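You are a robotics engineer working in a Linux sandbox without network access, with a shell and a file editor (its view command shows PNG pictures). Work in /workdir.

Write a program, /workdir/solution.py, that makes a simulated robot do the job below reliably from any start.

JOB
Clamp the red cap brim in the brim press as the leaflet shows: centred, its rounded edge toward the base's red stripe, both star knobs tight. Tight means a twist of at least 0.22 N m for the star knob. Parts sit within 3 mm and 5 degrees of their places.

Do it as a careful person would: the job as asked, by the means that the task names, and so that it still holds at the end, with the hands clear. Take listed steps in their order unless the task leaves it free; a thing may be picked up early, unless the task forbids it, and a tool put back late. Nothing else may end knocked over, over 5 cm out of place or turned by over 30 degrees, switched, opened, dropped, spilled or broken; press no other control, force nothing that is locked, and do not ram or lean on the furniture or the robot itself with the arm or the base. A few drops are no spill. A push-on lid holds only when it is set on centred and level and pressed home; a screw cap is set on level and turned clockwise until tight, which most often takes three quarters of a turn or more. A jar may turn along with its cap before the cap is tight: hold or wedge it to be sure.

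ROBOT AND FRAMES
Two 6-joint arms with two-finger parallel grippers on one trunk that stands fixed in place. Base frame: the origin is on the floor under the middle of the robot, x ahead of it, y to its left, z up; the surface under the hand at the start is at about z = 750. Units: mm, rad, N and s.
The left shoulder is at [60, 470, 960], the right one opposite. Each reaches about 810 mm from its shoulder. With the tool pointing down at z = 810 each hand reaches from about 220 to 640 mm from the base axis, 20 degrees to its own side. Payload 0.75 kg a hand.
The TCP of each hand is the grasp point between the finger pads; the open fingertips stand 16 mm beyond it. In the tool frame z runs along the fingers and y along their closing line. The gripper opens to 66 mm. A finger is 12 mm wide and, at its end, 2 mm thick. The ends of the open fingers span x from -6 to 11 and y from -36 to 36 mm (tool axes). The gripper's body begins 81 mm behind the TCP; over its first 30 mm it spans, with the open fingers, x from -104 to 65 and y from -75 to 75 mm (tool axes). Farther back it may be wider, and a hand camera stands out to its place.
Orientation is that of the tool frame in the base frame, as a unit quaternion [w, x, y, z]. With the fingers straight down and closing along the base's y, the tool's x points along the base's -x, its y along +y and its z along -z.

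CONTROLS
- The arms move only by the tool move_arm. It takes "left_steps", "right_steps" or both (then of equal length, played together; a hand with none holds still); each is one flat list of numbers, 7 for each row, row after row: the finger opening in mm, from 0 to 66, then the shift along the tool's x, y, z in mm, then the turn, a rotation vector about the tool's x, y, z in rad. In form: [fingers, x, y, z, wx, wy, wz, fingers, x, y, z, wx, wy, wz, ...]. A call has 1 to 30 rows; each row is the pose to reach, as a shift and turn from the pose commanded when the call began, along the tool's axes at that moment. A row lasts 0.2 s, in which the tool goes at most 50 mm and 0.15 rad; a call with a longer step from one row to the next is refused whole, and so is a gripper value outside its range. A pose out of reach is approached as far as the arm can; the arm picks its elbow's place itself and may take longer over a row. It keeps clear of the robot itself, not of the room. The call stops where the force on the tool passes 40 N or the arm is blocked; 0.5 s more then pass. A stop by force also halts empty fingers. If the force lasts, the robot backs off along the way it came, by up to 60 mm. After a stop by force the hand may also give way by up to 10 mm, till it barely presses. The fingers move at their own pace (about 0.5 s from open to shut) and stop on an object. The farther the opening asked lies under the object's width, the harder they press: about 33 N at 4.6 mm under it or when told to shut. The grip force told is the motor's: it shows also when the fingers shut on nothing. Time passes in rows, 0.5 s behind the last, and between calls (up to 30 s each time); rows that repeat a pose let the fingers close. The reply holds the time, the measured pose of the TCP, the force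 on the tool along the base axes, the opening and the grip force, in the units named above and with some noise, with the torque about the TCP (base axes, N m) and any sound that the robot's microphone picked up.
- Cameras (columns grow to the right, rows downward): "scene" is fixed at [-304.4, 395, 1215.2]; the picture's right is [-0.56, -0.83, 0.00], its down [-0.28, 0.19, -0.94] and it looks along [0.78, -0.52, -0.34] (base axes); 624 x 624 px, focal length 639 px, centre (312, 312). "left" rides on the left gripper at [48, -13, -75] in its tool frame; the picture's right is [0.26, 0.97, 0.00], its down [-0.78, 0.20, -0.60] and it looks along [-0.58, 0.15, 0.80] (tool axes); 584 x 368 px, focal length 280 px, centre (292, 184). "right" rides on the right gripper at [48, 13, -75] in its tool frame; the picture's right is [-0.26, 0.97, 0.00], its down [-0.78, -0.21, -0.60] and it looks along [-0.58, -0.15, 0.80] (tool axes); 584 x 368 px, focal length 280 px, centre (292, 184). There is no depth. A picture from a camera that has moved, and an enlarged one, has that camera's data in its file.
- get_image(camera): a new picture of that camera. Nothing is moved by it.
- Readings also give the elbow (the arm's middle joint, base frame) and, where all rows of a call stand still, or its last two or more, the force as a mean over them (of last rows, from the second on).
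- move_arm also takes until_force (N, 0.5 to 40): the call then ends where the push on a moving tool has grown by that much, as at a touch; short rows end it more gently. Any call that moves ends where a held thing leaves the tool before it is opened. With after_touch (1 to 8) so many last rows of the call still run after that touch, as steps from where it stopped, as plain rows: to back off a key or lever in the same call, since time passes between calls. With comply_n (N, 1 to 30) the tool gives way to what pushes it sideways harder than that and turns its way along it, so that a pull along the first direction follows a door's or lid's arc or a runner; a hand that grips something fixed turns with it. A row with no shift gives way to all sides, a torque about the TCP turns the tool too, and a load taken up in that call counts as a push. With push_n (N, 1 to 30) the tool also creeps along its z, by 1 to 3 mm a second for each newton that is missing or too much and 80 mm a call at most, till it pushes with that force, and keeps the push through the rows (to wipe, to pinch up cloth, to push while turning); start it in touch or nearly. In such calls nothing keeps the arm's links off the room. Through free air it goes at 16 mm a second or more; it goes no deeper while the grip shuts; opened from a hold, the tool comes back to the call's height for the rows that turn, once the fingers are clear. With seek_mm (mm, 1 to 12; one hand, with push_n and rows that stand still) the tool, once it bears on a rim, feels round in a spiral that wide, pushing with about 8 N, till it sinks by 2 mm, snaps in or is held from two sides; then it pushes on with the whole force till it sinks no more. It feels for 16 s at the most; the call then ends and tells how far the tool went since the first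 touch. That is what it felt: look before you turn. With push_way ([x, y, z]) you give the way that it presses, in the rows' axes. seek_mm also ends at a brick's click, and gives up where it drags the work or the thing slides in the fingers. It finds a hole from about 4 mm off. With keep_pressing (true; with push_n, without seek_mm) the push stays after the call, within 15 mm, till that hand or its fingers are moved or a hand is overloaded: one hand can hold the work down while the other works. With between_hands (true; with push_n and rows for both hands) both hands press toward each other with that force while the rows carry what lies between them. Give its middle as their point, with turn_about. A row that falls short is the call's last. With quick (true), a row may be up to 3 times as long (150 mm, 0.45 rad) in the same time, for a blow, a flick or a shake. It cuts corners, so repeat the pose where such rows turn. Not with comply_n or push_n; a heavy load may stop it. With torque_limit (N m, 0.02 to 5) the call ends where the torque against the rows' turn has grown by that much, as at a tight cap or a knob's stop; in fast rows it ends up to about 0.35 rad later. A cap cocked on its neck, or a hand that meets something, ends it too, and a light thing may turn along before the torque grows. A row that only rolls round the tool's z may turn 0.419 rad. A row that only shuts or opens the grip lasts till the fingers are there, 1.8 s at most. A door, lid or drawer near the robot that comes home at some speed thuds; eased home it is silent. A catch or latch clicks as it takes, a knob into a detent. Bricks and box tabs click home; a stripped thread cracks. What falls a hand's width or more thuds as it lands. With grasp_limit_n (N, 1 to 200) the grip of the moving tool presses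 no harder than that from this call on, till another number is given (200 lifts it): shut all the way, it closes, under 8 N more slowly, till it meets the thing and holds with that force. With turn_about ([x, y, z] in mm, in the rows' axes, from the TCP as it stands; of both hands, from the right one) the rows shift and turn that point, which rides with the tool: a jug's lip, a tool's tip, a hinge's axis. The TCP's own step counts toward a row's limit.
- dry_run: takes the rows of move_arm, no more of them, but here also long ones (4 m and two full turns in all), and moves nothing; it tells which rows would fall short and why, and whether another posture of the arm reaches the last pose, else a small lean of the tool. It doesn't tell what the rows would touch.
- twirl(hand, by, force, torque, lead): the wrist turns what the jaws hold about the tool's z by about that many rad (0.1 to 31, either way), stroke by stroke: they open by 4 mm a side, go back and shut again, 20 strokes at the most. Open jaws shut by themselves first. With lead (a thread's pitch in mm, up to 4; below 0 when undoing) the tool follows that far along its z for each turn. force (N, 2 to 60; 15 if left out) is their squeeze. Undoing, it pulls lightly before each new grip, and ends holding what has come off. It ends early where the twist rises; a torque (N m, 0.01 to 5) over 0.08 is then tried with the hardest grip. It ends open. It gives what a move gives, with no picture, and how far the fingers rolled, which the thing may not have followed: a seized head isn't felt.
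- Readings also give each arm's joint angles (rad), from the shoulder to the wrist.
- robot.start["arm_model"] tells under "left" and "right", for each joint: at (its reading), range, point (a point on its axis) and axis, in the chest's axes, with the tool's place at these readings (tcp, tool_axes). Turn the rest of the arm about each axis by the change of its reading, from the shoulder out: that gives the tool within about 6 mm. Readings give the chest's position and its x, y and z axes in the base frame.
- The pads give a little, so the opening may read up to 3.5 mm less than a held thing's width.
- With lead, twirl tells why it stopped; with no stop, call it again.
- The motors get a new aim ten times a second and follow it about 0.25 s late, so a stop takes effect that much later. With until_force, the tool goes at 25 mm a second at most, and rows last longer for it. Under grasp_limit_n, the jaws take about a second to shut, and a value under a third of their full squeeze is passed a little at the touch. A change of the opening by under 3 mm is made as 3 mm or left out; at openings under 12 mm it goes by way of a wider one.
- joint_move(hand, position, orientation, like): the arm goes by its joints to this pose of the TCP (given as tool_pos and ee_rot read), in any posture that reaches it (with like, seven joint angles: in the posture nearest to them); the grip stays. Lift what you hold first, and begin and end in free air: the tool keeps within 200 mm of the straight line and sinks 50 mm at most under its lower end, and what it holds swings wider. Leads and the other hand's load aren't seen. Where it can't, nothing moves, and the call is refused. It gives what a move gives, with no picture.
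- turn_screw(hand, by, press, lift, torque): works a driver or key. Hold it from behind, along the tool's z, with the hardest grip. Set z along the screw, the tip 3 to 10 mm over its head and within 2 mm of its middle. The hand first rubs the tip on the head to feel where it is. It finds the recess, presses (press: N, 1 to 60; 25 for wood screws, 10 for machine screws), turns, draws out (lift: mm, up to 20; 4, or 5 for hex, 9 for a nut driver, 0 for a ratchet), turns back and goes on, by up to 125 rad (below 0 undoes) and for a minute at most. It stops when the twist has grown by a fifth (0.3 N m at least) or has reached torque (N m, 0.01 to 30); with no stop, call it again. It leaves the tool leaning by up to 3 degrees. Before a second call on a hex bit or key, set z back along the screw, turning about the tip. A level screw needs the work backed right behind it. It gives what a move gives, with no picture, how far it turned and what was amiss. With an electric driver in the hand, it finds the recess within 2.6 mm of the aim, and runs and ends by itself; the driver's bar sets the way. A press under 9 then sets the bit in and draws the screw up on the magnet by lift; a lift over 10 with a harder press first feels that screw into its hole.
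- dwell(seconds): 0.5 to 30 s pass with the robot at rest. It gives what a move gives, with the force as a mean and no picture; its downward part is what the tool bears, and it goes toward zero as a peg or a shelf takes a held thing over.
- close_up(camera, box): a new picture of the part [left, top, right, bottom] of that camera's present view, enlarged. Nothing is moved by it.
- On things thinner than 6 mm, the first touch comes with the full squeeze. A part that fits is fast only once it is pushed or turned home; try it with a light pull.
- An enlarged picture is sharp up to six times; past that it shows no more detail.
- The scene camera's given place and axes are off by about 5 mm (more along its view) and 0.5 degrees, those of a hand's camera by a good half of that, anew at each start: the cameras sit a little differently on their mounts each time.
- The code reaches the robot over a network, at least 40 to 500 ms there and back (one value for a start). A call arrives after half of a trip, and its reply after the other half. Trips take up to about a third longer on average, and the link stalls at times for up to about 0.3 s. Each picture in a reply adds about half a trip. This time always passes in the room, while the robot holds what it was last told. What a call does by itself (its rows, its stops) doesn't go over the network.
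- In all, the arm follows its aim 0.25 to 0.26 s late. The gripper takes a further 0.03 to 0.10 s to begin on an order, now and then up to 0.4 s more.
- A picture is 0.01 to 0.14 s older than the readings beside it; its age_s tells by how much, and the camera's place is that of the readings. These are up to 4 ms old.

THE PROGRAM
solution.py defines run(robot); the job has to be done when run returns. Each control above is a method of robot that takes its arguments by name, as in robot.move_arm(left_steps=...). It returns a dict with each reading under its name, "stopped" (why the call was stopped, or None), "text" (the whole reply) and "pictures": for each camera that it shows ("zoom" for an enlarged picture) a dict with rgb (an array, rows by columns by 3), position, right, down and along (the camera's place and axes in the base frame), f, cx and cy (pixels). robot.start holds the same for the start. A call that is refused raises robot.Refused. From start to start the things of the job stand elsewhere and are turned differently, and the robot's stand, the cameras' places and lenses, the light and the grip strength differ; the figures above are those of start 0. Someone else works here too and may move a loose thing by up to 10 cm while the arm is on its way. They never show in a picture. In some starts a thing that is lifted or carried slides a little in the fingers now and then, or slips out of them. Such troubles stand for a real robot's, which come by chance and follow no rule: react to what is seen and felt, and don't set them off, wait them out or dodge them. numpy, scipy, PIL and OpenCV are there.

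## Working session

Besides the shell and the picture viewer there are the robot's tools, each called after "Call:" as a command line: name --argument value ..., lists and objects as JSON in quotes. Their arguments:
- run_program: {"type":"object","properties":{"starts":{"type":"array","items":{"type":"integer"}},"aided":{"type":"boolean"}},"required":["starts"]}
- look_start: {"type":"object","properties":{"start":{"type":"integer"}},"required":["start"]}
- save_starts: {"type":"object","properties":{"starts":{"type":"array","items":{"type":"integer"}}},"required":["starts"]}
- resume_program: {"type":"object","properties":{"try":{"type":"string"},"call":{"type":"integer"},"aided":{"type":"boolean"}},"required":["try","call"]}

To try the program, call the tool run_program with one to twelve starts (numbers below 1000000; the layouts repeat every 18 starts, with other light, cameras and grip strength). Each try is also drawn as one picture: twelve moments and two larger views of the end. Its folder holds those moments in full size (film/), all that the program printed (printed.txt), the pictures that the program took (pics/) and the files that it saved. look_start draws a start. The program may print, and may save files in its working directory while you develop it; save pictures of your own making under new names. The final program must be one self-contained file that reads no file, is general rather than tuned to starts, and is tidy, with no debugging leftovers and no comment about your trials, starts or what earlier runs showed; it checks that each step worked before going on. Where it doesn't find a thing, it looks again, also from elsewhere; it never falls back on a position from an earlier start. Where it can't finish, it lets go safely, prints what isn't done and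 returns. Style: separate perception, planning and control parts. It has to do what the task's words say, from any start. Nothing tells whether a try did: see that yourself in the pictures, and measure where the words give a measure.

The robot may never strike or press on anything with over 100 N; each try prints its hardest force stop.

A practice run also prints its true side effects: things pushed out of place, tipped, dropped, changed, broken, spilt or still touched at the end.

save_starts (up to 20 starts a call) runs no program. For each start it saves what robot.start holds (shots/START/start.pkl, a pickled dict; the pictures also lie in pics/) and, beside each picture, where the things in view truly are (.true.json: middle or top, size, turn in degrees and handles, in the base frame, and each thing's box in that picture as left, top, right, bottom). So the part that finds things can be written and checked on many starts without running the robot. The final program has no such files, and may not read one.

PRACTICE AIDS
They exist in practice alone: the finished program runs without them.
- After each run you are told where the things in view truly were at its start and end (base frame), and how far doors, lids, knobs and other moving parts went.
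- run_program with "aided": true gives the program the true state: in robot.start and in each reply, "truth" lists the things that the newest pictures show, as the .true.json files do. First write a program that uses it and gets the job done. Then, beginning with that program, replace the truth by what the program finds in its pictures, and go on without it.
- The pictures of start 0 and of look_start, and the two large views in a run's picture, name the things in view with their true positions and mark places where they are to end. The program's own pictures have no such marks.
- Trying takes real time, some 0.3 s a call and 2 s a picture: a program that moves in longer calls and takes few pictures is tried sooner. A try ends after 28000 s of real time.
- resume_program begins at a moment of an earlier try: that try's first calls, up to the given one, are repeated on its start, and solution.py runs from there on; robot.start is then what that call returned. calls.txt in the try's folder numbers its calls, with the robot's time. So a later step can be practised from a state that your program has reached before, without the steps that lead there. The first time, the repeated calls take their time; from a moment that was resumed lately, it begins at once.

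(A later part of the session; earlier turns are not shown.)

```bash
cd /workdir && cat src/60_control.py src/70_job.py
```

```text
# ======================================================================================
# Control
# ======================================================================================

class Link:
    """The robot; passes each new reading on to the world's estimate."""

    def __init__(self, robot, world):
        self.robot, self.world, self.reply = robot, world, robot.start
        self.arms = {hand: Arm(self, hand) for hand in HANDS}

    def call(self, name, **arguments):
        try:
            reply = getattr(self.robot, name)(**arguments)
        except self.robot.Refused as refusal:
            raise Trouble(f"{name} was refused: {refusal}") from refusal
        if "left_opening" in reply:
            self.reply = reply
            self.world.follow({hand: arm.read(reply) for hand, arm in self.world.arms.items()})
        return reply


class Arm:
    """One arm. Its soft joints trail their commands, so each command leads by the expected lag.

    The lag has a part from the arm's weight and a part from friction, which opposes the motion.
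    """

    SAG = np.array([0, 0.023, 0.011, 0.004, 0.005, 0])
    FRICTION = np.array([0.0047, 0.005, 0.004, 0.002, 0.002, 0.005])
    FRICTION_BY_LOAD = np.array([0, 0.009, 0.003, 0, 0, 0])
    SMALLEST_STEP = np.array([0.0003, 0.001, 0.002, 0.001, 0.0005, 0.001])
    GIVE = np.array([0, 5.5, 6, 20, 20, 0]) * 1e-6   # rad for each N mm of a load

    def __init__(self, link, hand):
        self.link, self.world, self.hand = link, link.world, hand
        self.model = self.world.arms[hand]
        self.aim, self.in_step = None, False   # the commanded joint angles; whether they are known exactly
        self.opening, self.squeeze = WIDE_OPEN, 200

    @property
    def q(self):
        return self.world.last_joints[self.hand]

    @property
    def tool(self):
        return self.world.pose(self.hand)

    def reading(self, name):
        return self.link.reply[f"{self.hand}_{name}"]

    @property
    def held(self):
        return next((thing for thing in self.world.things if thing.parent == self.hand), None)

    @property
    def twist(self):
        """The torque against a clockwise turn of the tool, with the last joint's friction."""
        return -self.model.tool(self.q)[:3, 2] @ self.reading("wrist_torque")

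    def lag(self, q, way):
        loads = self.model.loads(q)
        lag = way * (self.FRICTION + self.FRICTION_BY_LOAD * np.abs(loads)) - self.SAG * loads
        if self.held:
            screws = self.model.screws(np.atleast_2d(q)[-1])
            levers = screws[2] + np.cross(screws[3:].T, self.model.tool(np.atleast_2d(q)[-1])[:3, 3])[:, 2]
            lag = lag + self.GIVE * levers * self.held.kind.grip.weight
        return lag

    def jump(self, q):
        """Go by the robot's own joint move, after which the commanded pose is known exactly."""
        T = self.model.tool(q)
        self.link.call("joint_move", hand=self.hand, position=T[:3, 3].tolist(),
                       orientation=np.roll(Rotation.from_matrix(T[:3, :3]).as_quat(), 1).tolist(),
                       like=self.model.as_read(q).tolist())
        self.aim, self.in_step = q, True

    def send(self, commands, **options):
        """Play commanded joint angles, one set a row."""
        for part in np.array_split(commands, -(-len(commands) // 30)):
            rows = offset(self.model.tool(self.aim), self.model.tool(part))
            steps = np.c_[np.full(len(rows), self.opening), rows].ravel().tolist()
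            reply = self.link.call("move_arm", **{self.hand + "_steps": steps}, grasp_limit_n=self.squeeze, **options)
            self.aim = part[-1]
            if reply["stopped"]:
                for arm in self.link.arms.values():   # a stop resets the commands of both
                    arm.lose_step()
                raise Stopped(f"the {self.hand} arm was stopped: {reply['stopped']}")

    def paced(self, commands, speed):
        """Rows along a dense path of commands, easing in and out, at up to `speed` mm a row."""
        tools = self.model.tool(commands)
        steps = offset(tools[:-1], tools[1:])
        rows = np.maximum(norm(steps[:, :3]) / speed, norm(steps[:, 3:]) / min(0.006 * speed, 0.14))
        rows = np.r_[0, np.cumsum(rows + 1e-9)]
        count = np.arange(int(rows[-1]) + 3)
        ramp = np.cumsum(np.minimum(np.minimum(count, count[::-1]) + 0.5, 1.5))
        return np.transpose([np.interp(ramp / ramp[-1] * rows[-1], rows, joint) for joint in commands.T])

    def follow(self, path, speed=40.0):
        """Move through these joint readings, straight in the joints between them."""
        corners = np.vstack([self.q, path])
        commands, way, lag = [self.aim[None]], np.zeros(6), self.aim - self.q
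        for start, end in zip(corners, corners[1:]):
            way = np.where(np.abs(end - start) > self.SMALLEST_STEP, np.sign(end - start), way)
            dense = np.linspace(start, end, 2 + int(np.abs(end - start).max() / 0.02))
            commands.append(dense + np.where(way != 0, self.lag(dense, way), lag))
        self.send(self.paced(np.vstack(commands), speed))

    def lose_step(self):
        self.aim, self.in_step = self.q, False

    def relax(self):
        """Stop pulling or pressing on what the tool touches."""
        self.send(self.paced(np.linspace(self.aim, self.q + self.lag(self.q, 0), 9), 20))

    def float_through(self, path, **options):
        """Go through these joint readings, one a row, with a lead for the arm's weight alone."""
        self.send(path + self.lag(path, 0), **options)

    def open(self, opening):
        self.opening = opening
        self.send(self.aim[None])

    def shut(self, force):
        self.opening, self.squeeze = 0.0, force
        self.send(np.tile(self.aim, (3, 1)))

    def roll(self, angle, step):
        """Turn the last joint alone, by about `step` a row."""
        angles = np.linspace(0, angle, 2 + int(abs(angle) / step))[1:]
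        self.send(self.aim + np.outer(angles, np.eye(6)[5]))


# ======================================================================================
# The job
# ======================================================================================

class Job:
    """The leaflet's steps."""

    def __init__(self, robot):
        self.worker = Worker(robot)
        self.world, self.eyes = self.worker.world, self.worker.eyes
        studs = (STUD_X, -STUD_X)
        bar = PLATE_TOP + SLEEVE_LENGTH + BAR_TOP - BAR_BOTTOM
        self.seats = ([Seat(LOWER, shift(z=PLATE_TOP), 4.5), Seat(BRIM, shift(z=28.6), 3)]
                      + [Seat(SLEEVE, shift(x, 0, PLATE_TOP), STUD_TOP - PLATE_TOP, 3) for x in studs]
                      + [Seat(UPPER, shift(z=bar - BAR_TOP), STUD_TOP - PLATE_TOP - SLEEVE_LENGTH, 2)]
                      + [Seat(WASHER, shift(x, 0, bar), STUD_TOP - bar, 4) for x in studs]
                      + [Seat(KNOB, shift(x, 0, bar + WASHER_THICKNESS), 8, 6) for x in studs])
        self.base_placed_at = None

    @property
    def base(self):
        return self.world.all(BASE)[0]

    def seats_for(self, kind):
        return [seat for seat in self.seats if seat.kind is kind]

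    def errand(self, thing, seat):
        return Errand(self.world, self.worker.reaches, self.worker.terrain(thing), thing, seat)

    # ---- trouble

    def attempt(self, step, subject, tries):
        """Repeat a step until it reports success, setting things right after each trouble."""
        troubles = [None]
        for _ in range(tries):
            try:
                if troubles[-1]:
                    self.recover(troubles[-1], subject)
                if step():
                    return
                troubles.append(None)
            except Trouble as trouble:
                print(f"Trouble: {trouble}.")
                troubles.append(trouble)
                if [str(earlier) for earlier in troubles[-3:]] == [str(trouble)] * 3:
                    break
        raise Trouble(f"the {subject.kind.name} would not go to its place")

    def recover(self, trouble, thing):
        """Get the hand clear, and see where the thing is now."""
        worker = self.worker
        lost = thing.parent in HANDS and not worker.feel(thing)
        worker.back_off(thing.kind.grip.opening if thing.kind.grip else BasePlanner.OPENING)
        if isinstance(trouble, Lost):
            thing, lost = trouble.thing, True
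        if lost or (thing.parent not in HANDS and not worker.look_at(thing, 2)):
            ways = {KNOB: shift(z=[1, 7]), WASHER: [shift(), *turn_z(np.arange(6)) @ shift(z=7) @ turn_x(0.55)]}
            seats = [self.base.local @ seat.local @ way for seat in self.seats_for(thing.kind)
                     for way in ways.get(thing.kind, [shift()])]
            worker.refind(thing, [self.world.pose(thing)] + seats)

    # ---- checks

    def offset(self, thing, seat):
        """The twist from a seat to a thing."""
        twists = offset(self.base.local @ seat.local, self.world.pose(thing) @ thing.kind.twins)
        return twists[norm(twists[:, 3:]).argmin()]

    def miss(self, thing, seat):
        """How far a thing lies from its seat, as a share of what is put up with."""
        miss = self.offset(thing, seat)
        print("   miss", thing.kind.name, miss[:3].round(1), np.degrees(miss[3:]).round(1))
        turn = norm(miss[3:]) / 0.07 if thing.kind.grip.spins < 3 else norm(miss[3:5]) / 0.25
        across, up = (4, {KNOB: 12, SLEEVE: 8}.get(thing.kind, 4)) if seat.on_stud else (2.5, 2.5)
        return max(norm(miss[:2]) / across, miss[2] / up, -miss[2] / 5, turn)

    def sits(self, thing, seat, share=1.0):
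        """Whether a thing sits in its seat; the brim and doubtful cases are measured from two more sides."""
        miss = self.miss(thing, seat)
        if miss < 3 and (thing.kind is BRIM or miss > 0.8 * share):
            self.world.loosen(thing, spread_of(thing.kind, thing.local, 1.5, 1.5, 0.02, 0.02))
            if not self.worker.look_at(thing, 2):
                raise Lost(thing)
            miss = self.miss(thing, seat)
        return miss < share

    def check_brim(self, slack):
        """The brim lies loose: centre it if it has crept sideways, and uncover it if it has to be laid anew."""
        brim, upper, washer = (self.seats_for(kind)[0] for kind in (BRIM, UPPER, WASHER))
        brim.done, rounds = upper.done, itertools.count()

        def step():
            brim.done = self.sits(brim.thing, brim, 1.1 if upper.done else 0.9) or washer.done
            along, aside = self.offset(brim.thing, brim)[:2]
            if next(rounds) > 2 or not slack < abs(aside) < 8 or abs(along) > 8:
                return True
            self.worker.centre(*self.errand(brim.thing, brim).grasp(), brim, aside)
            return False

        try:
            self.attempt(step, brim.thing, 6)
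        except Trouble:
            self.worker.back_off(WIDE_OPEN)
        if not brim.done and upper.done:
            upper.done = False
            self.attempt(lambda: self.move(upper.thing, upper, [], aside=True), upper.thing, 4)

    # ---- the steps

    def survey(self):
        """Look over the table, then over the boards and what lies round them, then for what is still missing."""
        worker, eyes = self.worker, self.eyes
        worker.begin()
        views = [eyes.look("scene")]
        points = np.mgrid[170:760:25, -480:500:25, TABLE + 10:TABLE + 11].reshape(3, -1).T

        def near(x, y, along, across):
            return np.exp(-((points[:, 0] - x) / along) ** 2 - ((points[:, 1] - y) / across) ** 2)

        for width in (260, 500):
            for hand, y in zip(HANDS, (200, -200)):
                views += worker.tour(hand, points, near(430, y, width, width), 4)
            if eyes.find_landmarks(views):
                break
        else:
            raise Trouble("the two boards are nowhere to be seen")
        boards, between = [eyes.home(BRIM), eyes.home(KNOB)], eyes.home(BASE)
        for hand in reversed(HANDS):
            own = min(boards, key=lambda place: norm(place - worker.reaches[hand].shoulder))
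            views += worker.tour(hand, points, 2 * near(*own[:2], 190, 130) + near(*between[:2], 190, 100), 4)
        eyes.find_all(views)
        for kind in (BASE, LOWER, BRIM, UPPER, SLEEVE, WASHER, KNOB):
            while self.world.missing(kind):
                views = worker.find(kind, views)
        for seat in self.seats:
            seat.parent = self.base
            seat.thing = self.world.all(seat.kind)[self.seats_for(seat.kind).index(seat)]

    def place_base(self):
        """Slide the base to where upright tools reach its studs."""
        worker, base, fees = self.worker, self.base, iter(1.5 * 1.4 ** np.arange(12))

        def step():
            drag = BasePlanner(self.world, worker.reaches, worker.terrain(base), self.seats).next_drag(base, next(fees))
            return drag is None or worker.drag(base, *drag)

        self.attempt(step, base, 12)
        self.base_placed_at = base.local

    def move(self, thing, seat, shunned, aside=False):
        """Take a thing up and set it down, in its seat or on the way there."""
        worker = self.worker
        if thing.parent not in HANDS:
            hand, local = self.errand(thing, seat).grasp(shunned)
            shunned.append(self.world.pose(thing) @ local)
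            worker.take(hand, thing, local)
        place = self.errand(thing, seat).destination(aside)
        worker.set_down(thing, place)
        worker.let_go(thing, place)
        return True

    def fill(self, seat):
        """Bring a thing to its seat and see that it sits there."""
        thing, shunned, held = seat.thing, [], []

        def step():
            held.append(thing.parent in HANDS)
            if seat.kind is LOWER and norm(offset(self.base_placed_at, self.base.local)[:3]) > 20:
                if held[-1]:
                    self.move(thing, seat, shunned, aside=True)
                self.place_base()
                return False
            share = 0.7 if thing.kind is BRIM and len(held) < 4 else 1
            if not held[-1] and self.sits(thing, seat, share):
                return True
            self.move(thing, seat, shunned, aside=held[-2:] == [True, True])
            return self.sits(thing, seat, share)

        self.attempt(step, thing, 14)
        if thing.parent is not seat.parent:
            local = inv(self.base.local) @ self.world.pose(thing)
            self.world.put(thing, self.base, local, spread_of(thing.kind, local, 1, 1, 0.02, 0.02))

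    def screw_on(self, seat):
        self.fill(seat)
        if seat is self.seats[-1]:
            self.check_brim(1.3)
        self.attempt(lambda: self.worker.tighten(seat) if self.miss(seat.thing, seat) < 2 else self.fill(seat),
                     seat.thing, 5)

    def inspect(self):
        """Look the finished press over; a step counts as done only if its thing still sits."""
        for seat in self.seats:
            self.world.loosen(seat.thing, spread_of(seat.kind, seat.thing.local, 1, 0.5, 0.01, 0.01))
        self.worker.look_at(self.base, 3)
        for seat in self.seats:
            seat.done = self.miss(seat.thing, seat) < 1.2

    def work(self):
        self.survey()
        self.place_base()
        for _ in range(2 * len(self.seats)):
            seat = next((seat for seat in self.seats if not seat.done), None)
            if seat is None:
                self.check_brim(2.2)
                return self.inspect()
            if seat.kind is KNOB:
                self.screw_on(seat)
            else:
                self.fill(seat)
            seat.done = True
            if seat in (self.seats_for(SLEEVE)[-1], self.seats_for(UPPER)[0]):
                self.check_brim(1.3)

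    def leave(self):
        """Put down what is still held and take the hands away."""
        worker = self.worker
        for seat in self.seats:
            with suppress(Trouble):
                if seat.thing and worker.feel(seat.thing):
                    self.move(seat.thing, seat, [], aside=True)
            with suppress(Trouble):
                if seat.thing and worker.feel(seat.thing):
                    worker.drop_off(seat.thing.parent)
        for _ in range(2):
            with suppress(Trouble):
                worker.back_off(WIDE_OPEN)
            with suppress(Trouble):
                worker.park()


def run(robot):
    job = Job(robot)
    try:
        job.work()
    except (Trouble, ValueError) as trouble:
        print(f"Giving up: {trouble}.")
    job.leave()
    undone = [seat.kind.name for seat in job.seats if not seat.done]
    print("Not done: " + ", ".join(undone) + "." if undone else "The brim is clamped.")
```

```bash
cd /workdir && cat src/30_vision.py src/25_kinds.py
```

```text
# ======================================================================================
# Perception: pictures
# ======================================================================================

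OPPONENT = np.array([[1 / 3, 1 / 3, 1 / 3], [1.2, -1.2, 0], [0.6, 0.6, -1.2]], np.float32)


class View:
    """A picture, with the readings of both arms when it was taken."""

    def __init__(self, camera, picture, joints, openings):
        self.camera, self.joints, self.openings = camera, joints, openings
        self.rgb = np.asarray(picture["rgb"])
        self.f = picture["f"]
        self.centre = np.array([picture["cx"], picture["cy"]]) - 0.5
        self.size = np.array(self.rgb.shape[1::-1])
        self.table = np.zeros(3)
        self.mask(())

    def project(self, points):
        return points[..., :2] / np.maximum(points[..., 2:], 1) * self.f + self.centre

    def may_show(self, mesh, T):
        """Whether a solid at this pose in the camera's axes is in or near the picture."""
        points = carry(T, mesh.vertices)
        pixels = self.project(points[points[:, 2] > 15])
        return len(pixels) > 0 and (pixels.max(0) > 0).all() and (pixels.min(0) < self.size).all()

    def uncovered(self, solids):
        """The pixels off the border that none of these (mesh, pose in the camera's axes) cover."""
        free = np.ones(self.rgb.shape[:2], np.uint8)
        for mesh, T in solids:
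            corners = carry(T, mesh.vertices)[mesh.faces]
            for triangle in self.project(corners[corners[..., 2].min(1) > 1]):
                cv2.fillConvexPoly(free, np.round(triangle).astype(np.int32), 0)
        return cv2.erode(free, np.ones((5, 5), np.uint8), borderValue=0)

    def mask(self, solids):
        self.free, self.maps = self.uncovered(solids), {}

    def index(self, pixels, level=0):
        """Flat indices of the nearest pixels in the picture shrunk by `level` halvings."""
        width, height = self.size >> level
        spot = ((pixels + 0.5) * ((width, height) / self.size)).astype(np.int32)
        return np.clip(spot[..., 1], 0, height - 1) * width + np.clip(spot[..., 0], 0, width - 1)

    def is_free(self, pixels):
        return self.free.ravel()[self.index(pixels)] > 0

    def shows(self, points, near):
        """How well the picture shows these points in the camera's axes; best up to the distance `near`."""
        return self.is_free(self.project(points)) * np.minimum(1, (near / norm(points)) ** 3)

    def shrunk(self, image, level):
        return cv2.resize(image, tuple(self.size >> level), interpolation=cv2.INTER_AREA)

    @cached_property
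    def tones(self):
        """Brightness and two colour differences, with about the same grain at all levels."""
        return cv2.GaussianBlur(np.sqrt(self.rgb.astype(np.float32) + 4) @ OPPONENT.T, (0, 0), 0.6)

    @cached_property
    def faint(self):
        """The step in tone that just stands out from the grain."""
        return max(0.15, 2.5 * np.median(norm(self.tones[::4, 2::4] - self.tones[::4, :-2:4])))

    def share(self, colours):
        """How likely each pixel shows one of these materials."""
        if "materials" not in self.maps:
            self.maps["materials"] = materials(self.rgb, self.table)
        return sum(self.maps["materials"][name].astype(np.float32) for name in colours)

    def rim_map(self, colours, level):
        """Per pixel, four bytes that `rim_weights` turns into the evidence for an outline."""
        if (colours, level) not in self.maps:
            gx, gy = slopes(self.shrunk(self.tones, level))
            xx, yy, xy = (gx * gx).sum(2), (gy * gy).sum(2), (gx * gy).sum(2)
            edge = np.dstack([xx - yy, 2 * xy]) / (xx + yy + 0.5 ** 2)[..., None]
            step = -np.dstack(slopes(self.shrunk(self.share(colours), level)))
            free = self.shrunk(self.free.astype(np.float32), level) > 0.99
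            free = cv2.erode(free.astype(np.uint8), np.ones((3, 3), np.uint8), borderValue=0)
            packed = np.round(np.dstack([edge, step]).clip(-1, 1) * 127) * free[..., None]
            self.maps[colours, level] = packed.astype(np.int8).reshape(-1, 4)
        return self.maps[colours, level]

    def edges_near(self, pixels, normals, reach):
        """How far along each normal the likeliest edge lies, and how distinct it is (0 to 1)."""
        half = int(np.ceil(2.5 * reach)) + 2
        steps = np.arange(-half, half + 1)
        along = normals[:, ::-1] * (1, -1)
        grid = (pixels[:, None, None] + along[:, None, None] * np.array([-1.5, 0, 1.5])[:, None, None]
                + normals[:, None, None] * steps[:, None]).astype(np.float32)
        tones = cv2.remap(self.tones, grid.reshape(len(pixels), -1, 2), None, cv2.INTER_LINEAR,
                          borderMode=cv2.BORDER_REPLICATE).reshape(len(pixels), 3, -1, 3).mean(1)
        step = norm(tones[:, 2:] - tones[:, :-2])
        before, here, after = step[:, :-2], step[:, 1:-1], step[:, 2:]
        peak = (here >= before) & (here > after) & (here > self.faint)
        merit = peak * np.minimum(here, 2) * np.exp(-0.5 * (steps[2:-2] / reach) ** 2)
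        best = np.arange(len(pixels)), merit.argmax(1)
        bend = np.minimum(before - 2 * here + after, -1e-6)
        distance = (steps[2:-2] + 0.5 * (before - after) / bend)[best]
        return distance * peak[best], peak[best] * np.minimum(here[best] / (3 * self.faint), 1)


def slopes(image):
    return cv2.Sobel(image, cv2.CV_32F, 1, 0) / 4, cv2.Sobel(image, cv2.CV_32F, 0, 1) / 4


def rim_weights(normals):
    """An outline shows as an edge across its normal, and as the end of the thing's colour."""
    x, y = normals.T
    return np.c_[x * x - y * y, 2 * x * y, x, y].astype(np.float32) / (2 * 127)


def hidden(points, solids):
    """Which points lie behind one of the solids (mesh, pose), all in the camera's axes."""
    out = np.zeros(len(points), bool)
    rays = points / points[:, 2:]
    for mesh, T in solids:
        vertices = carry(T, mesh.vertices)
        near = ~out & (points[:, 2] > vertices[:, 2].min())
        if vertices[:, 2].min() > 5:
            spread = vertices / vertices[:, 2:]
            near &= ((rays >= spread.min(0)) & (rays <= spread.max(0))).all(1)
        if near.any():
            a, b, c = np.moveaxis(vertices[mesh.faces], 1, 0)
            sides = np.stack([np.cross(b, c), np.cross(c, a), np.cross(a, b)])
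            volume = (a * sides[0]).sum(1)
            front = volume < -1e-6
            parts = (sides[:, front] / volume[front, None]) @ rays[near].T
            out[near] = ((parts.min(0) > 1e-9) & (parts.sum(0) * (points[near, 2] - 0.4) > 1)).any(0)
    return out


# ======================================================================================
# Perception: fitting a known shape to pictures
# ======================================================================================

HALO = 0.25   # pixels by which a camera may make a whole outline seem wider or narrower


@dataclass
class Sight:
    """A view, the pose of its camera, and the other solids in the camera's axes."""
    view: View
    camera: np.ndarray
    solids: list


class Outline:
    """Points along those edges of a thing at pose T that a camera would see."""

    def __init__(self, kind, T, sight, count):
        mesh, self.view, self.back = kind.mesh, sight.view, inv(sight.camera)
        seen = self.back @ T
        facing = ((inv(seen)[:3, 3] - mesh.vertices[mesh.faces[:, 0]]) * mesh.normals).sum(1) > 0
        first, second = facing[mesh.edge_faces].T
        chosen = np.flatnonzero((first != second) | (mesh.creased & first & second))
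        start, end = np.moveaxis(mesh.vertices[mesh.edges[chosen]], 1, 0)
        lengths = np.cumsum(norm(end - start))
        distance = max(norm(carry(seen, mesh.middle))[0] - mesh.radius / 2, 40)
        gap = max(2.5 * distance / self.view.f, lengths[-1] / count)
        marks = np.arange(gap / 2, lengths[-1], gap)
        on = np.searchsorted(lengths, marks)
        self.tangents = unit(end - start)[on]
        self.points = end[on] - self.tangents * (lengths[on] - marks)[:, None]
        self.rim = (first != second)[chosen][on]
        outward = mesh.normals[mesh.edge_faces[chosen][on]].sum(1)
        across = np.cross(self.points - inv(seen)[:3, 3], self.tangents)
        self.tangents *= np.where((across * outward).sum(1) < 0, -1, 1)[:, None]
        self.keep((carry(seen, self.points)[:, 2] > 15) & kind.plain(self.points))
        self.keep(~hidden(carry(seen, self.points), [(mesh, seen)] + sight.solids))
        self.place(T)

    def keep(self, which):
        self.points, self.tangents, self.rim = self.points[which], self.tangents[which], self.rim[which]

    def place(self, T):
        """Pixels, outward normals, and the slope of each point's move along its normal by twist."""
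        seen = self.back @ T
        points = carry(seen, self.points)
        across = np.cross(points, self.tangents @ seen[:3, :3].T)
        across /= np.maximum(norm(across[:, :2]), 1e-9)[:, None]
        self.pixels, self.normals = self.view.project(points), across[:, :2]
        self.scale = self.view.f / np.maximum(points[:, 2], 1)
        slope = across * self.scale[:, None] @ seen[:3, :3]
        self.slopes = np.c_[slope, np.cross(self.points, slope)]

    def evidence(self, colours, poses, level):
        """For each of many poses, the summed evidence for the rim."""
        pixels = self.view.project(carry((self.back @ poses).astype(np.float32),
                                         self.points[self.rim].astype(np.float32)))
        found = self.view.rim_map(colours, level)[self.view.index(pixels, level)]
        return found.reshape(len(poses), -1) @ rim_weights(self.normals[self.rim]).ravel()


@dataclass
class Fit:
    """A fitted pose. A twist x from it costs x'Hx / 2 - g'x, with H information and g pull."""
    pose: np.ndarray
    information: np.ndarray = field(default_factory=lambda: np.zeros((6, 6)))
    pull: np.ndarray = field(default_factory=lambda: np.zeros(6))
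    points: int = 0        # points of the rim in view
    match: float = 0.0     # the share of them that lie on an edge
    enough: float = 0.55

    @property
    def good(self):
        return self.points >= 20 and self.match >= self.enough


def search(kind, sights, T, spread):
    """The pose whose rim best agrees with the pictures, among those the covariance allows."""
    outlines = [Outline(kind, T, sight, 260) for sight in sights]
    outlines = [outline for outline in outlines if outline.rim.sum() > 5]
    if not outlines:
        return T
    slopes = np.vstack([outline.slopes[outline.rim] for outline in outlines])
    root = np.linalg.cholesky(spread)
    motion = (slopes @ root).T @ (slopes @ root) / len(slopes)
    blur = np.sqrt(np.trace(motion))
    if blur < 1.0:
        return T
    extent = max(np.ptp(outline.pixels, axis=0).min() for outline in outlines)
    top = int(np.clip(np.log2(min(blur / 2, extent / 7) + 1e-9), 0, 3))
    draw = np.random.default_rng(0).standard_normal
    trials = np.vstack([np.zeros(6), draw((int(np.clip(100 * (blur / 2 ** top) ** 2, 200, 3000)), 6))])
    for level in np.repeat(np.arange(top, -1, -1), 2):
        poses = T @ nudge(trials @ root.T)
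        merit = sum(outline.evidence(kind.colours, poses, level) for outline in outlines)
        best = trials[np.argsort(0.5 * (trials ** 2).sum(1) - 150 * merit / len(slopes))[:20]]
        jitter = np.linalg.cholesky(np.linalg.inv(4 * np.eye(6) + motion / (0.45 * 2 ** level) ** 2))
        trials = np.vstack([best, np.repeat(best, 15, 0) + draw((300, 6)) @ jitter.T])
    return T @ nudge(root @ best[0])


def fit(kind, sights, guess, spread):
    """Fit a thing's edges to the pictures, from a guess with this covariance of twist."""
    T = search(kind, sights, guess, spread)
    stiffness = np.linalg.inv(spread)
    for reach in (2.0, 1.5, 1.2, 1.0, 1.0):
        if reach in (2.0, 1.2):
            outlines = [Outline(kind, T, sight, 700) for sight in sights]
            for outline in outlines:
                outline.keep(outline.view.is_free(outline.pixels))
        result, matched = Fit(T), 0
        for outline in (outline for outline in outlines if len(outline.points)):
            outline.place(T)
            slack = max(1.0, 0.25 * np.median(outline.scale))
            miss, clear = outline.view.edges_near(outline.pixels, outline.normals, reach * slack)
            weight = clear * np.where(outline.rim, 1, 0.5) / (1 + (miss / (0.6 * reach * slack)) ** 2) ** 2
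            weight /= (0.4 * slack) ** 2 * max(1, weight.sum() / 25)
            terms = np.c_[outline.slopes, miss, outline.rim]
            sums = terms.T @ (terms * weight[:, None])
            sums -= np.outer(sums[7], sums[7]) / (sums[7, 7] + HALO ** -2)
            result.information += sums[:6, :6]
            result.pull += sums[:6, 6]
            result.points += outline.rim.sum()
            matched += (outline.rim & (clear > 0) & (np.abs(miss) < 0.9 * slack)).sum()
        result.match = matched / max(result.points, 1)
        if kind.round:
            result.information[5] = result.information[:, 5] = result.pull[5] = 0
        T = T @ nudge(np.linalg.solve(result.information + stiffness,
                                      result.pull - stiffness @ offset(guess, T)))
    return result


def colour_match(kind, sights, T):
    """How well the visible surface of a thing at pose T shows the colours it should."""
    points, normals = kind.surface
    agreed, counted = np.zeros((2, len(kind.coats)))
    for sight in sights:
        seen = inv(sight.camera) @ T
        spots = carry(seen, points)
        pixels = sight.view.project(spots)
        facing = -(unit(spots) * (normals @ seen[:3, :3].T)).sum(1)
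        weights = np.where(facing > 0.2, facing, 0) * sight.view.is_free(pixels)
        weights[weights > 0] *= ~hidden(spots[weights > 0], [(kind.mesh, seen)] + sight.solids)
        for i, (colours, where) in enumerate(kind.coats):
            share = sight.view.share(colours).ravel()[sight.view.index(pixels)]
            agreed[i] += (weights * share)[where(points)].sum()
            counted[i] += weights[where(points)].sum()
    return (agreed / np.maximum(counted, 1e-9)) @ np.sqrt(counted) / max(np.sqrt(counted).sum(), 1e-9)


# ======================================================================================
# Perception: searching the table for a kind of thing by its colours
# ======================================================================================

class Grid:
    """Square cells over a part of the table; maps on it are indexed [x, y]."""

    def __init__(self, low, high, cell):
        self.low, self.cell = np.array(low, float), cell
        self.shape = tuple(((high - self.low) // cell).astype(int) + 1)

    def index(self, points):
        cells = np.nan_to_num(np.round((points[..., :2] - self.low) / self.cell)).astype(int)
        return np.clip(cells[..., 0], 0, self.shape[0] - 1), np.clip(cells[..., 1], 0, self.shape[1] - 1)

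    def point(self, i, j):
        return self.low + self.cell * np.stack([i, j], -1)

    def sample(self, sight, image, height):
        """A picture's values at the cells raised to this height; zero behind the camera."""
        view = sight.view
        lens = np.array([[view.f, 0, view.centre[0]], [0, view.f, view.centre[1]], [0, 0, 1]])
        cells = np.array([[0, self.cell, self.low[0]], [self.cell, 0, self.low[1]], [0, 0, height], [0, 0, 1]])
        mapping = lens @ inv(sight.camera)[:3] @ cells
        i, j = np.ogrid[:self.shape[0], :self.shape[1]]
        ahead = mapping[2, 0] * j + mapping[2, 1] * i + mapping[2, 2] > 20
        return ahead * cv2.warpPerspective(image, mapping, self.shape[::-1],
                                           flags=cv2.INTER_LINEAR | cv2.WARP_INVERSE_MAP)


def disc(radius):
    return cv2.getStructuringElement(cv2.MORPH_ELLIPSE, (2 * int(radius) + 1,) * 2)


class ColourVolume:
    """For layers of cells above the table, how much of a colour all pictures show there."""
    LAYER = 7.0

    def __init__(self, sights, grid):
        self.sights, self.grid, self.layers, self.shares = sights, grid, {}, {}

    def layer(self, colours, number):
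        if (colours, number) not in self.layers:
            if colours not in self.shares:
                self.shares[colours] = [s.view.free * (s.view.share(colours) if colours else np.float32(1))
                                        for s in self.sights]
            total = sum(self.grid.sample(sight, share, TABLE + number * self.LAYER)
                        for sight, share in zip(self.sights, self.shares[colours]))
            self.layers[colours, number] = total / (self.layer((), number) + 0.3) if colours else total
        return self.layers[colours, number]

    def mean(self, colours, points):
        """For each cell, the mean share at these points taken relative to it."""
        total = np.zeros(self.grid.shape, np.float32)
        for x, y, z in points:
            i, j = int(round(x / self.grid.cell)), int(round(y / self.grid.cell))
            values = self.layer(colours, int(round((z - TABLE) / self.LAYER)))
            target = total[max(-i, 0):max(len(total) - i, 0), max(-j, 0):max(total.shape[1] - j, 0)]
            target += values[max(i, 0):, max(j, 0):][:target.shape[0], :target.shape[1]]
        return total / len(points)

    def proposals(self, kind, count, allowed=True, floor=None):
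        """Likely (score, roll, yaw, x, y) of a kind: its colours inside, and not around it."""
        points, normals = kind.surface
        out = []
        for roll, period in kind.rests:
            T = kind.resting(roll, 0, 0, 0, floor or TABLE + (BOARD_TOP + kind.lifts[-1]) / 2)
            upward = (normals @ T[:3, :3].T)[:, 2] > -0.5
            patches = [(colours, carry(T, points[where(points) & upward])) for colours, where in kind.coats]
            weights = np.sqrt([len(spots) for _, spots in patches if len(spots)]) ** (1 + kind.small)
            patches = [(colours, spots[::len(spots) // 24 + 1]) for colours, spots in patches if len(spots)]
            corners = carry(T, kind.mesh.vertices)
            rays = turn_z(np.arange(16) * WHOLE / 16 + 0.2)[:, :3, 0]
            reach = ((np.abs(corners[:, :2]).max(0) + 9) / np.abs(rays[:, :2])).min(1)
            around = rays * reach[:, None] + Z * corners[:, 2].mean()
            yaws = np.arange(0, max(period, 0.01), np.clip(7 / kind.mesh.radius, 0.1, WHOLE / 12))
            scores = np.array([np.average([self.mean(colours, carry(turn, spots)) for colours, spots in patches], 0, weights)
                               - 0.6 * self.mean(kind.colours, carry(turn, around)) for turn in turn_z(yaws)])
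            best = scores.max(0) * allowed
            peaks = np.argwhere((best == ndimage.maximum_filter(best, 7)) & (best > 0.08))
            out += [(best[i, j], roll, yaws[scores[:, i, j].argmax()], *self.grid.point(i, j)) for i, j in peaks]
        return sorted(out, reverse=True)[:count]


WHOLE, HALF, QUARTER = 2 * np.pi, np.pi, np.pi / 2
WIDE_OPEN = 66.0


@dataclass(eq=False)
class Grip:
    """How a kind of thing is held: across its y, at a station on its z, the tool tilted about its y."""
    width: float
    opening: float                       # of the fingers on their way to it
    force: float
    station: float
    depths: dict                         # how far beyond the TCP the station may lie: what that costs
    most_tilt: int                       # degrees
    spins: int                           # the turns about its z that make no difference
    reversible: bool = False             # upside down makes no difference either
    weight: float = 0.0
    bother: float = 3.0                  # what it costs to put it down and take it up again

    @cached_property
    def holds(self):
        """The tool's poses in the thing's axes, and the cost of each."""
        tilts = np.radians(np.arange(-self.most_tilt, self.most_tilt + 1, 7.5))
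        yaw, tilt, depth = (a.ravel() for a in np.meshgrid((0, HALF)[:1 + self.spins % 2], tilts, list(self.depths)))
        poses = shift(z=self.station) @ tool_down(yaw, tilt) @ shift(-3.0 * (depth > 8), 0, -depth)
        return poses, np.array([self.depths[value] for value in depth])


def everywhere(points):
    return np.ones(len(points), bool)


@dataclass(eq=False)
class Kind:
    """What is known of a kind of thing before it is seen."""
    name: str
    mesh: Mesh
    coats: tuple                         # (materials, the points of the surface that show them)
    rests: tuple = ((0.0, WHOLE),)       # (roll about x, the turn after which it looks the same)
    lifts: tuple = (0.0,)                # heights above a board at which holders offer it
    round: bool = False                  # turns freely about its own z
    plain: object = everywhere           # tells where the mesh's edges show plainly in pictures
    leans: bool = False                  # may lie aslant over the edge of a board
    holders: tuple = ()                  # (half x, half y, top, x, y) of the posts that stand on it
    sure_score: float = 0.66             # with which a candidate is believed at once
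    grip: Grip = None

    @cached_property
    def colours(self):
        return tuple(name for colours, _ in self.coats for name in colours)

    @property
    def small(self):
        return self.mesh.radius < 50

    @cached_property
    def surface(self):
        return self.mesh.scatter(400)

    @cached_property
    def cloud(self):
        """Points about 2 mm apart on the thing and its holders."""
        meshes = [self.mesh] + [Mesh(block(a, b, 0, top, x, y)) for a, b, top, x, y in self.holders]
        return np.vstack([mesh.scatter(int(mesh.areas.sum() / 3))[0] for mesh in meshes])

    @cached_property
    def twins(self):
        """The motions after which the thing is as good as before."""
        spins = turn_z(np.arange(self.grip.spins) * WHOLE / self.grip.spins)
        flip = shift(z=2 * self.mesh.middle[2]) @ turn_x(HALF)
        return np.vstack([spins, flip @ spins]) if self.grip.reversible else spins

    def middle_at(self, T):
        return carry(T, self.mesh.middle[None])[..., 0, :]

    def resting(self, roll, yaw, x, y, floor):
        """The pose with the middle over (x, y) and the lowest point at the height `floor`."""
        rolled = turn_x(roll) @ shift(*-self.mesh.middle)
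        return shift(x, y, floor - carry(rolled, self.mesh.vertices)[:, 2].min()) @ turn_z(yaw) @ rolled


def all_over(*colours):
    return ((colours, everywhere),)


def plain_on_base(points):
    """The stripe outshines the plate's edge beside it, and the rails' tops outshine their feet."""
    x, y, z = points.T
    return (y > -41) & ((np.abs(x) > 90) | (np.abs(y) > 30) | (z > PLATE_TOP + 4))


BASE = Kind("press base", base_mesh(),
            ((("steel", "black"), lambda p: (p[:, 1] > -30) & (p[:, 2] < PLATE_TOP + 0.05)),
             (("stripe",), lambda p: (np.abs(p[:, 1] + 36) < 3) & (p[:, 2] > PLATE_TOP + 0.05))),
            plain=plain_on_base, sure_score=0.5)
BRIM_BOARD = Kind("brim board", Mesh(block(130, 85, 0, BOARD_TOP)), all_over("board", "mould", "brim"),
                  ((0, HALF),), holders=((18, 45, 50, 55, 0),))
CLAMP_BOARD = Kind("clamp board", Mesh(block(145, 85, 0, BOARD_TOP)), all_over("board", "mould"), ((0, HALF),),
                   holders=tuple((3, 3, 23, x, y) for x in (-20, 70) for y in (5, 60)))
LEAFLET = Kind("leaflet", Mesh(stack((0, -210, 210, -96, -94), (265, -210, 210, 37, 39))), all_over("white"))
LOWER = Kind("lower mould", lower_mould_mesh(), all_over("mould"), ((0, HALF), (QUARTER, WHOLE)), leans=True,
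             grip=Grip(46, WIDE_OPEN, 200, 34, {0: 0}, 45, 2, weight=1.6, bother=5))
UPPER = Kind("upper mould", upper_mould_mesh(), all_over("mould"), ((0, HALF), (QUARTER, WHOLE), (HALF, HALF)),
             plain=lambda p: (np.abs(p[:, 0]) > 77) | (np.abs(p[:, 2] - BAR_BOTTOM) > 0.6),
             leans=True, grip=Grip(40, 60, 200, 36, {9: 0}, 37.5, 2, weight=1.2, bother=9))
BRIM = Kind("brim", brim_mesh(), all_over("brim"), ((0, WHOLE), (HALF, WHOLE)), lifts=(0, 11), leans=True,
            grip=Grip(58, WIDE_OPEN, 5, 36.5, {9: 0}, 45, 1, bother=7))
SLEEVE = Kind("sleeve", Mesh(hollow=[tube(10, 4.4, SLEEVE_LENGTH, 0.5, 1)]), all_over("white", "zinc"),
              ((0, 0), (QUARTER, HALF)), round=True, grip=Grip(20, 40, 200, 44, {5: 0, 11: 0.5}, 135, 24, True))
WASHER = Kind("washer", Mesh(hollow=[tube(12, 4.35, WASHER_THICKNESS, 0.5, 0.5)]), all_over("white", "zinc"),
              ((0, 0), (0.55, WHOLE)), lifts=(0, 10), round=True, leans=True,
              grip=Grip(24, 42, 200, 1.5, {12: 0, 15: 2}, 45, 24, True, bother=7))
KNOB = Kind("star knob", knob_mesh(),
            ((("black", "steel"), lambda p: p[:, 2] > 9.6), (("brass",), lambda p: p[:, 2] < 9.4)),
            ((0, WHOLE / 6), (1.0, WHOLE), (QUARTER, WHOLE), (HALF, WHOLE / 6)),
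            grip=Grip(35, 56, 200, 18, {6: 0, 11: 0.7, 15: 2}, 180, 24, bother=2))
FINGERS = {side: Kind("finger", finger_mesh(side, FINGER_TIP), all_over("black"), plain=lambda p: p[:, 2] > -28)
           for side in (1, -1)}
FINGER_HULLS = {side: finger_mesh(side, FINGER_TIP + FINGER_ROOT, 0.7) for side in (1, -1)}
STAND = Mesh(block(300, 650, STAND_TOP - 40, STAND_TOP, x=STAND_FRONT - 310))
GRIPPER_BODY = Mesh(stack((-81, -104, 65, -75, 75), (-200, -60, 40, -75, 75)))
```

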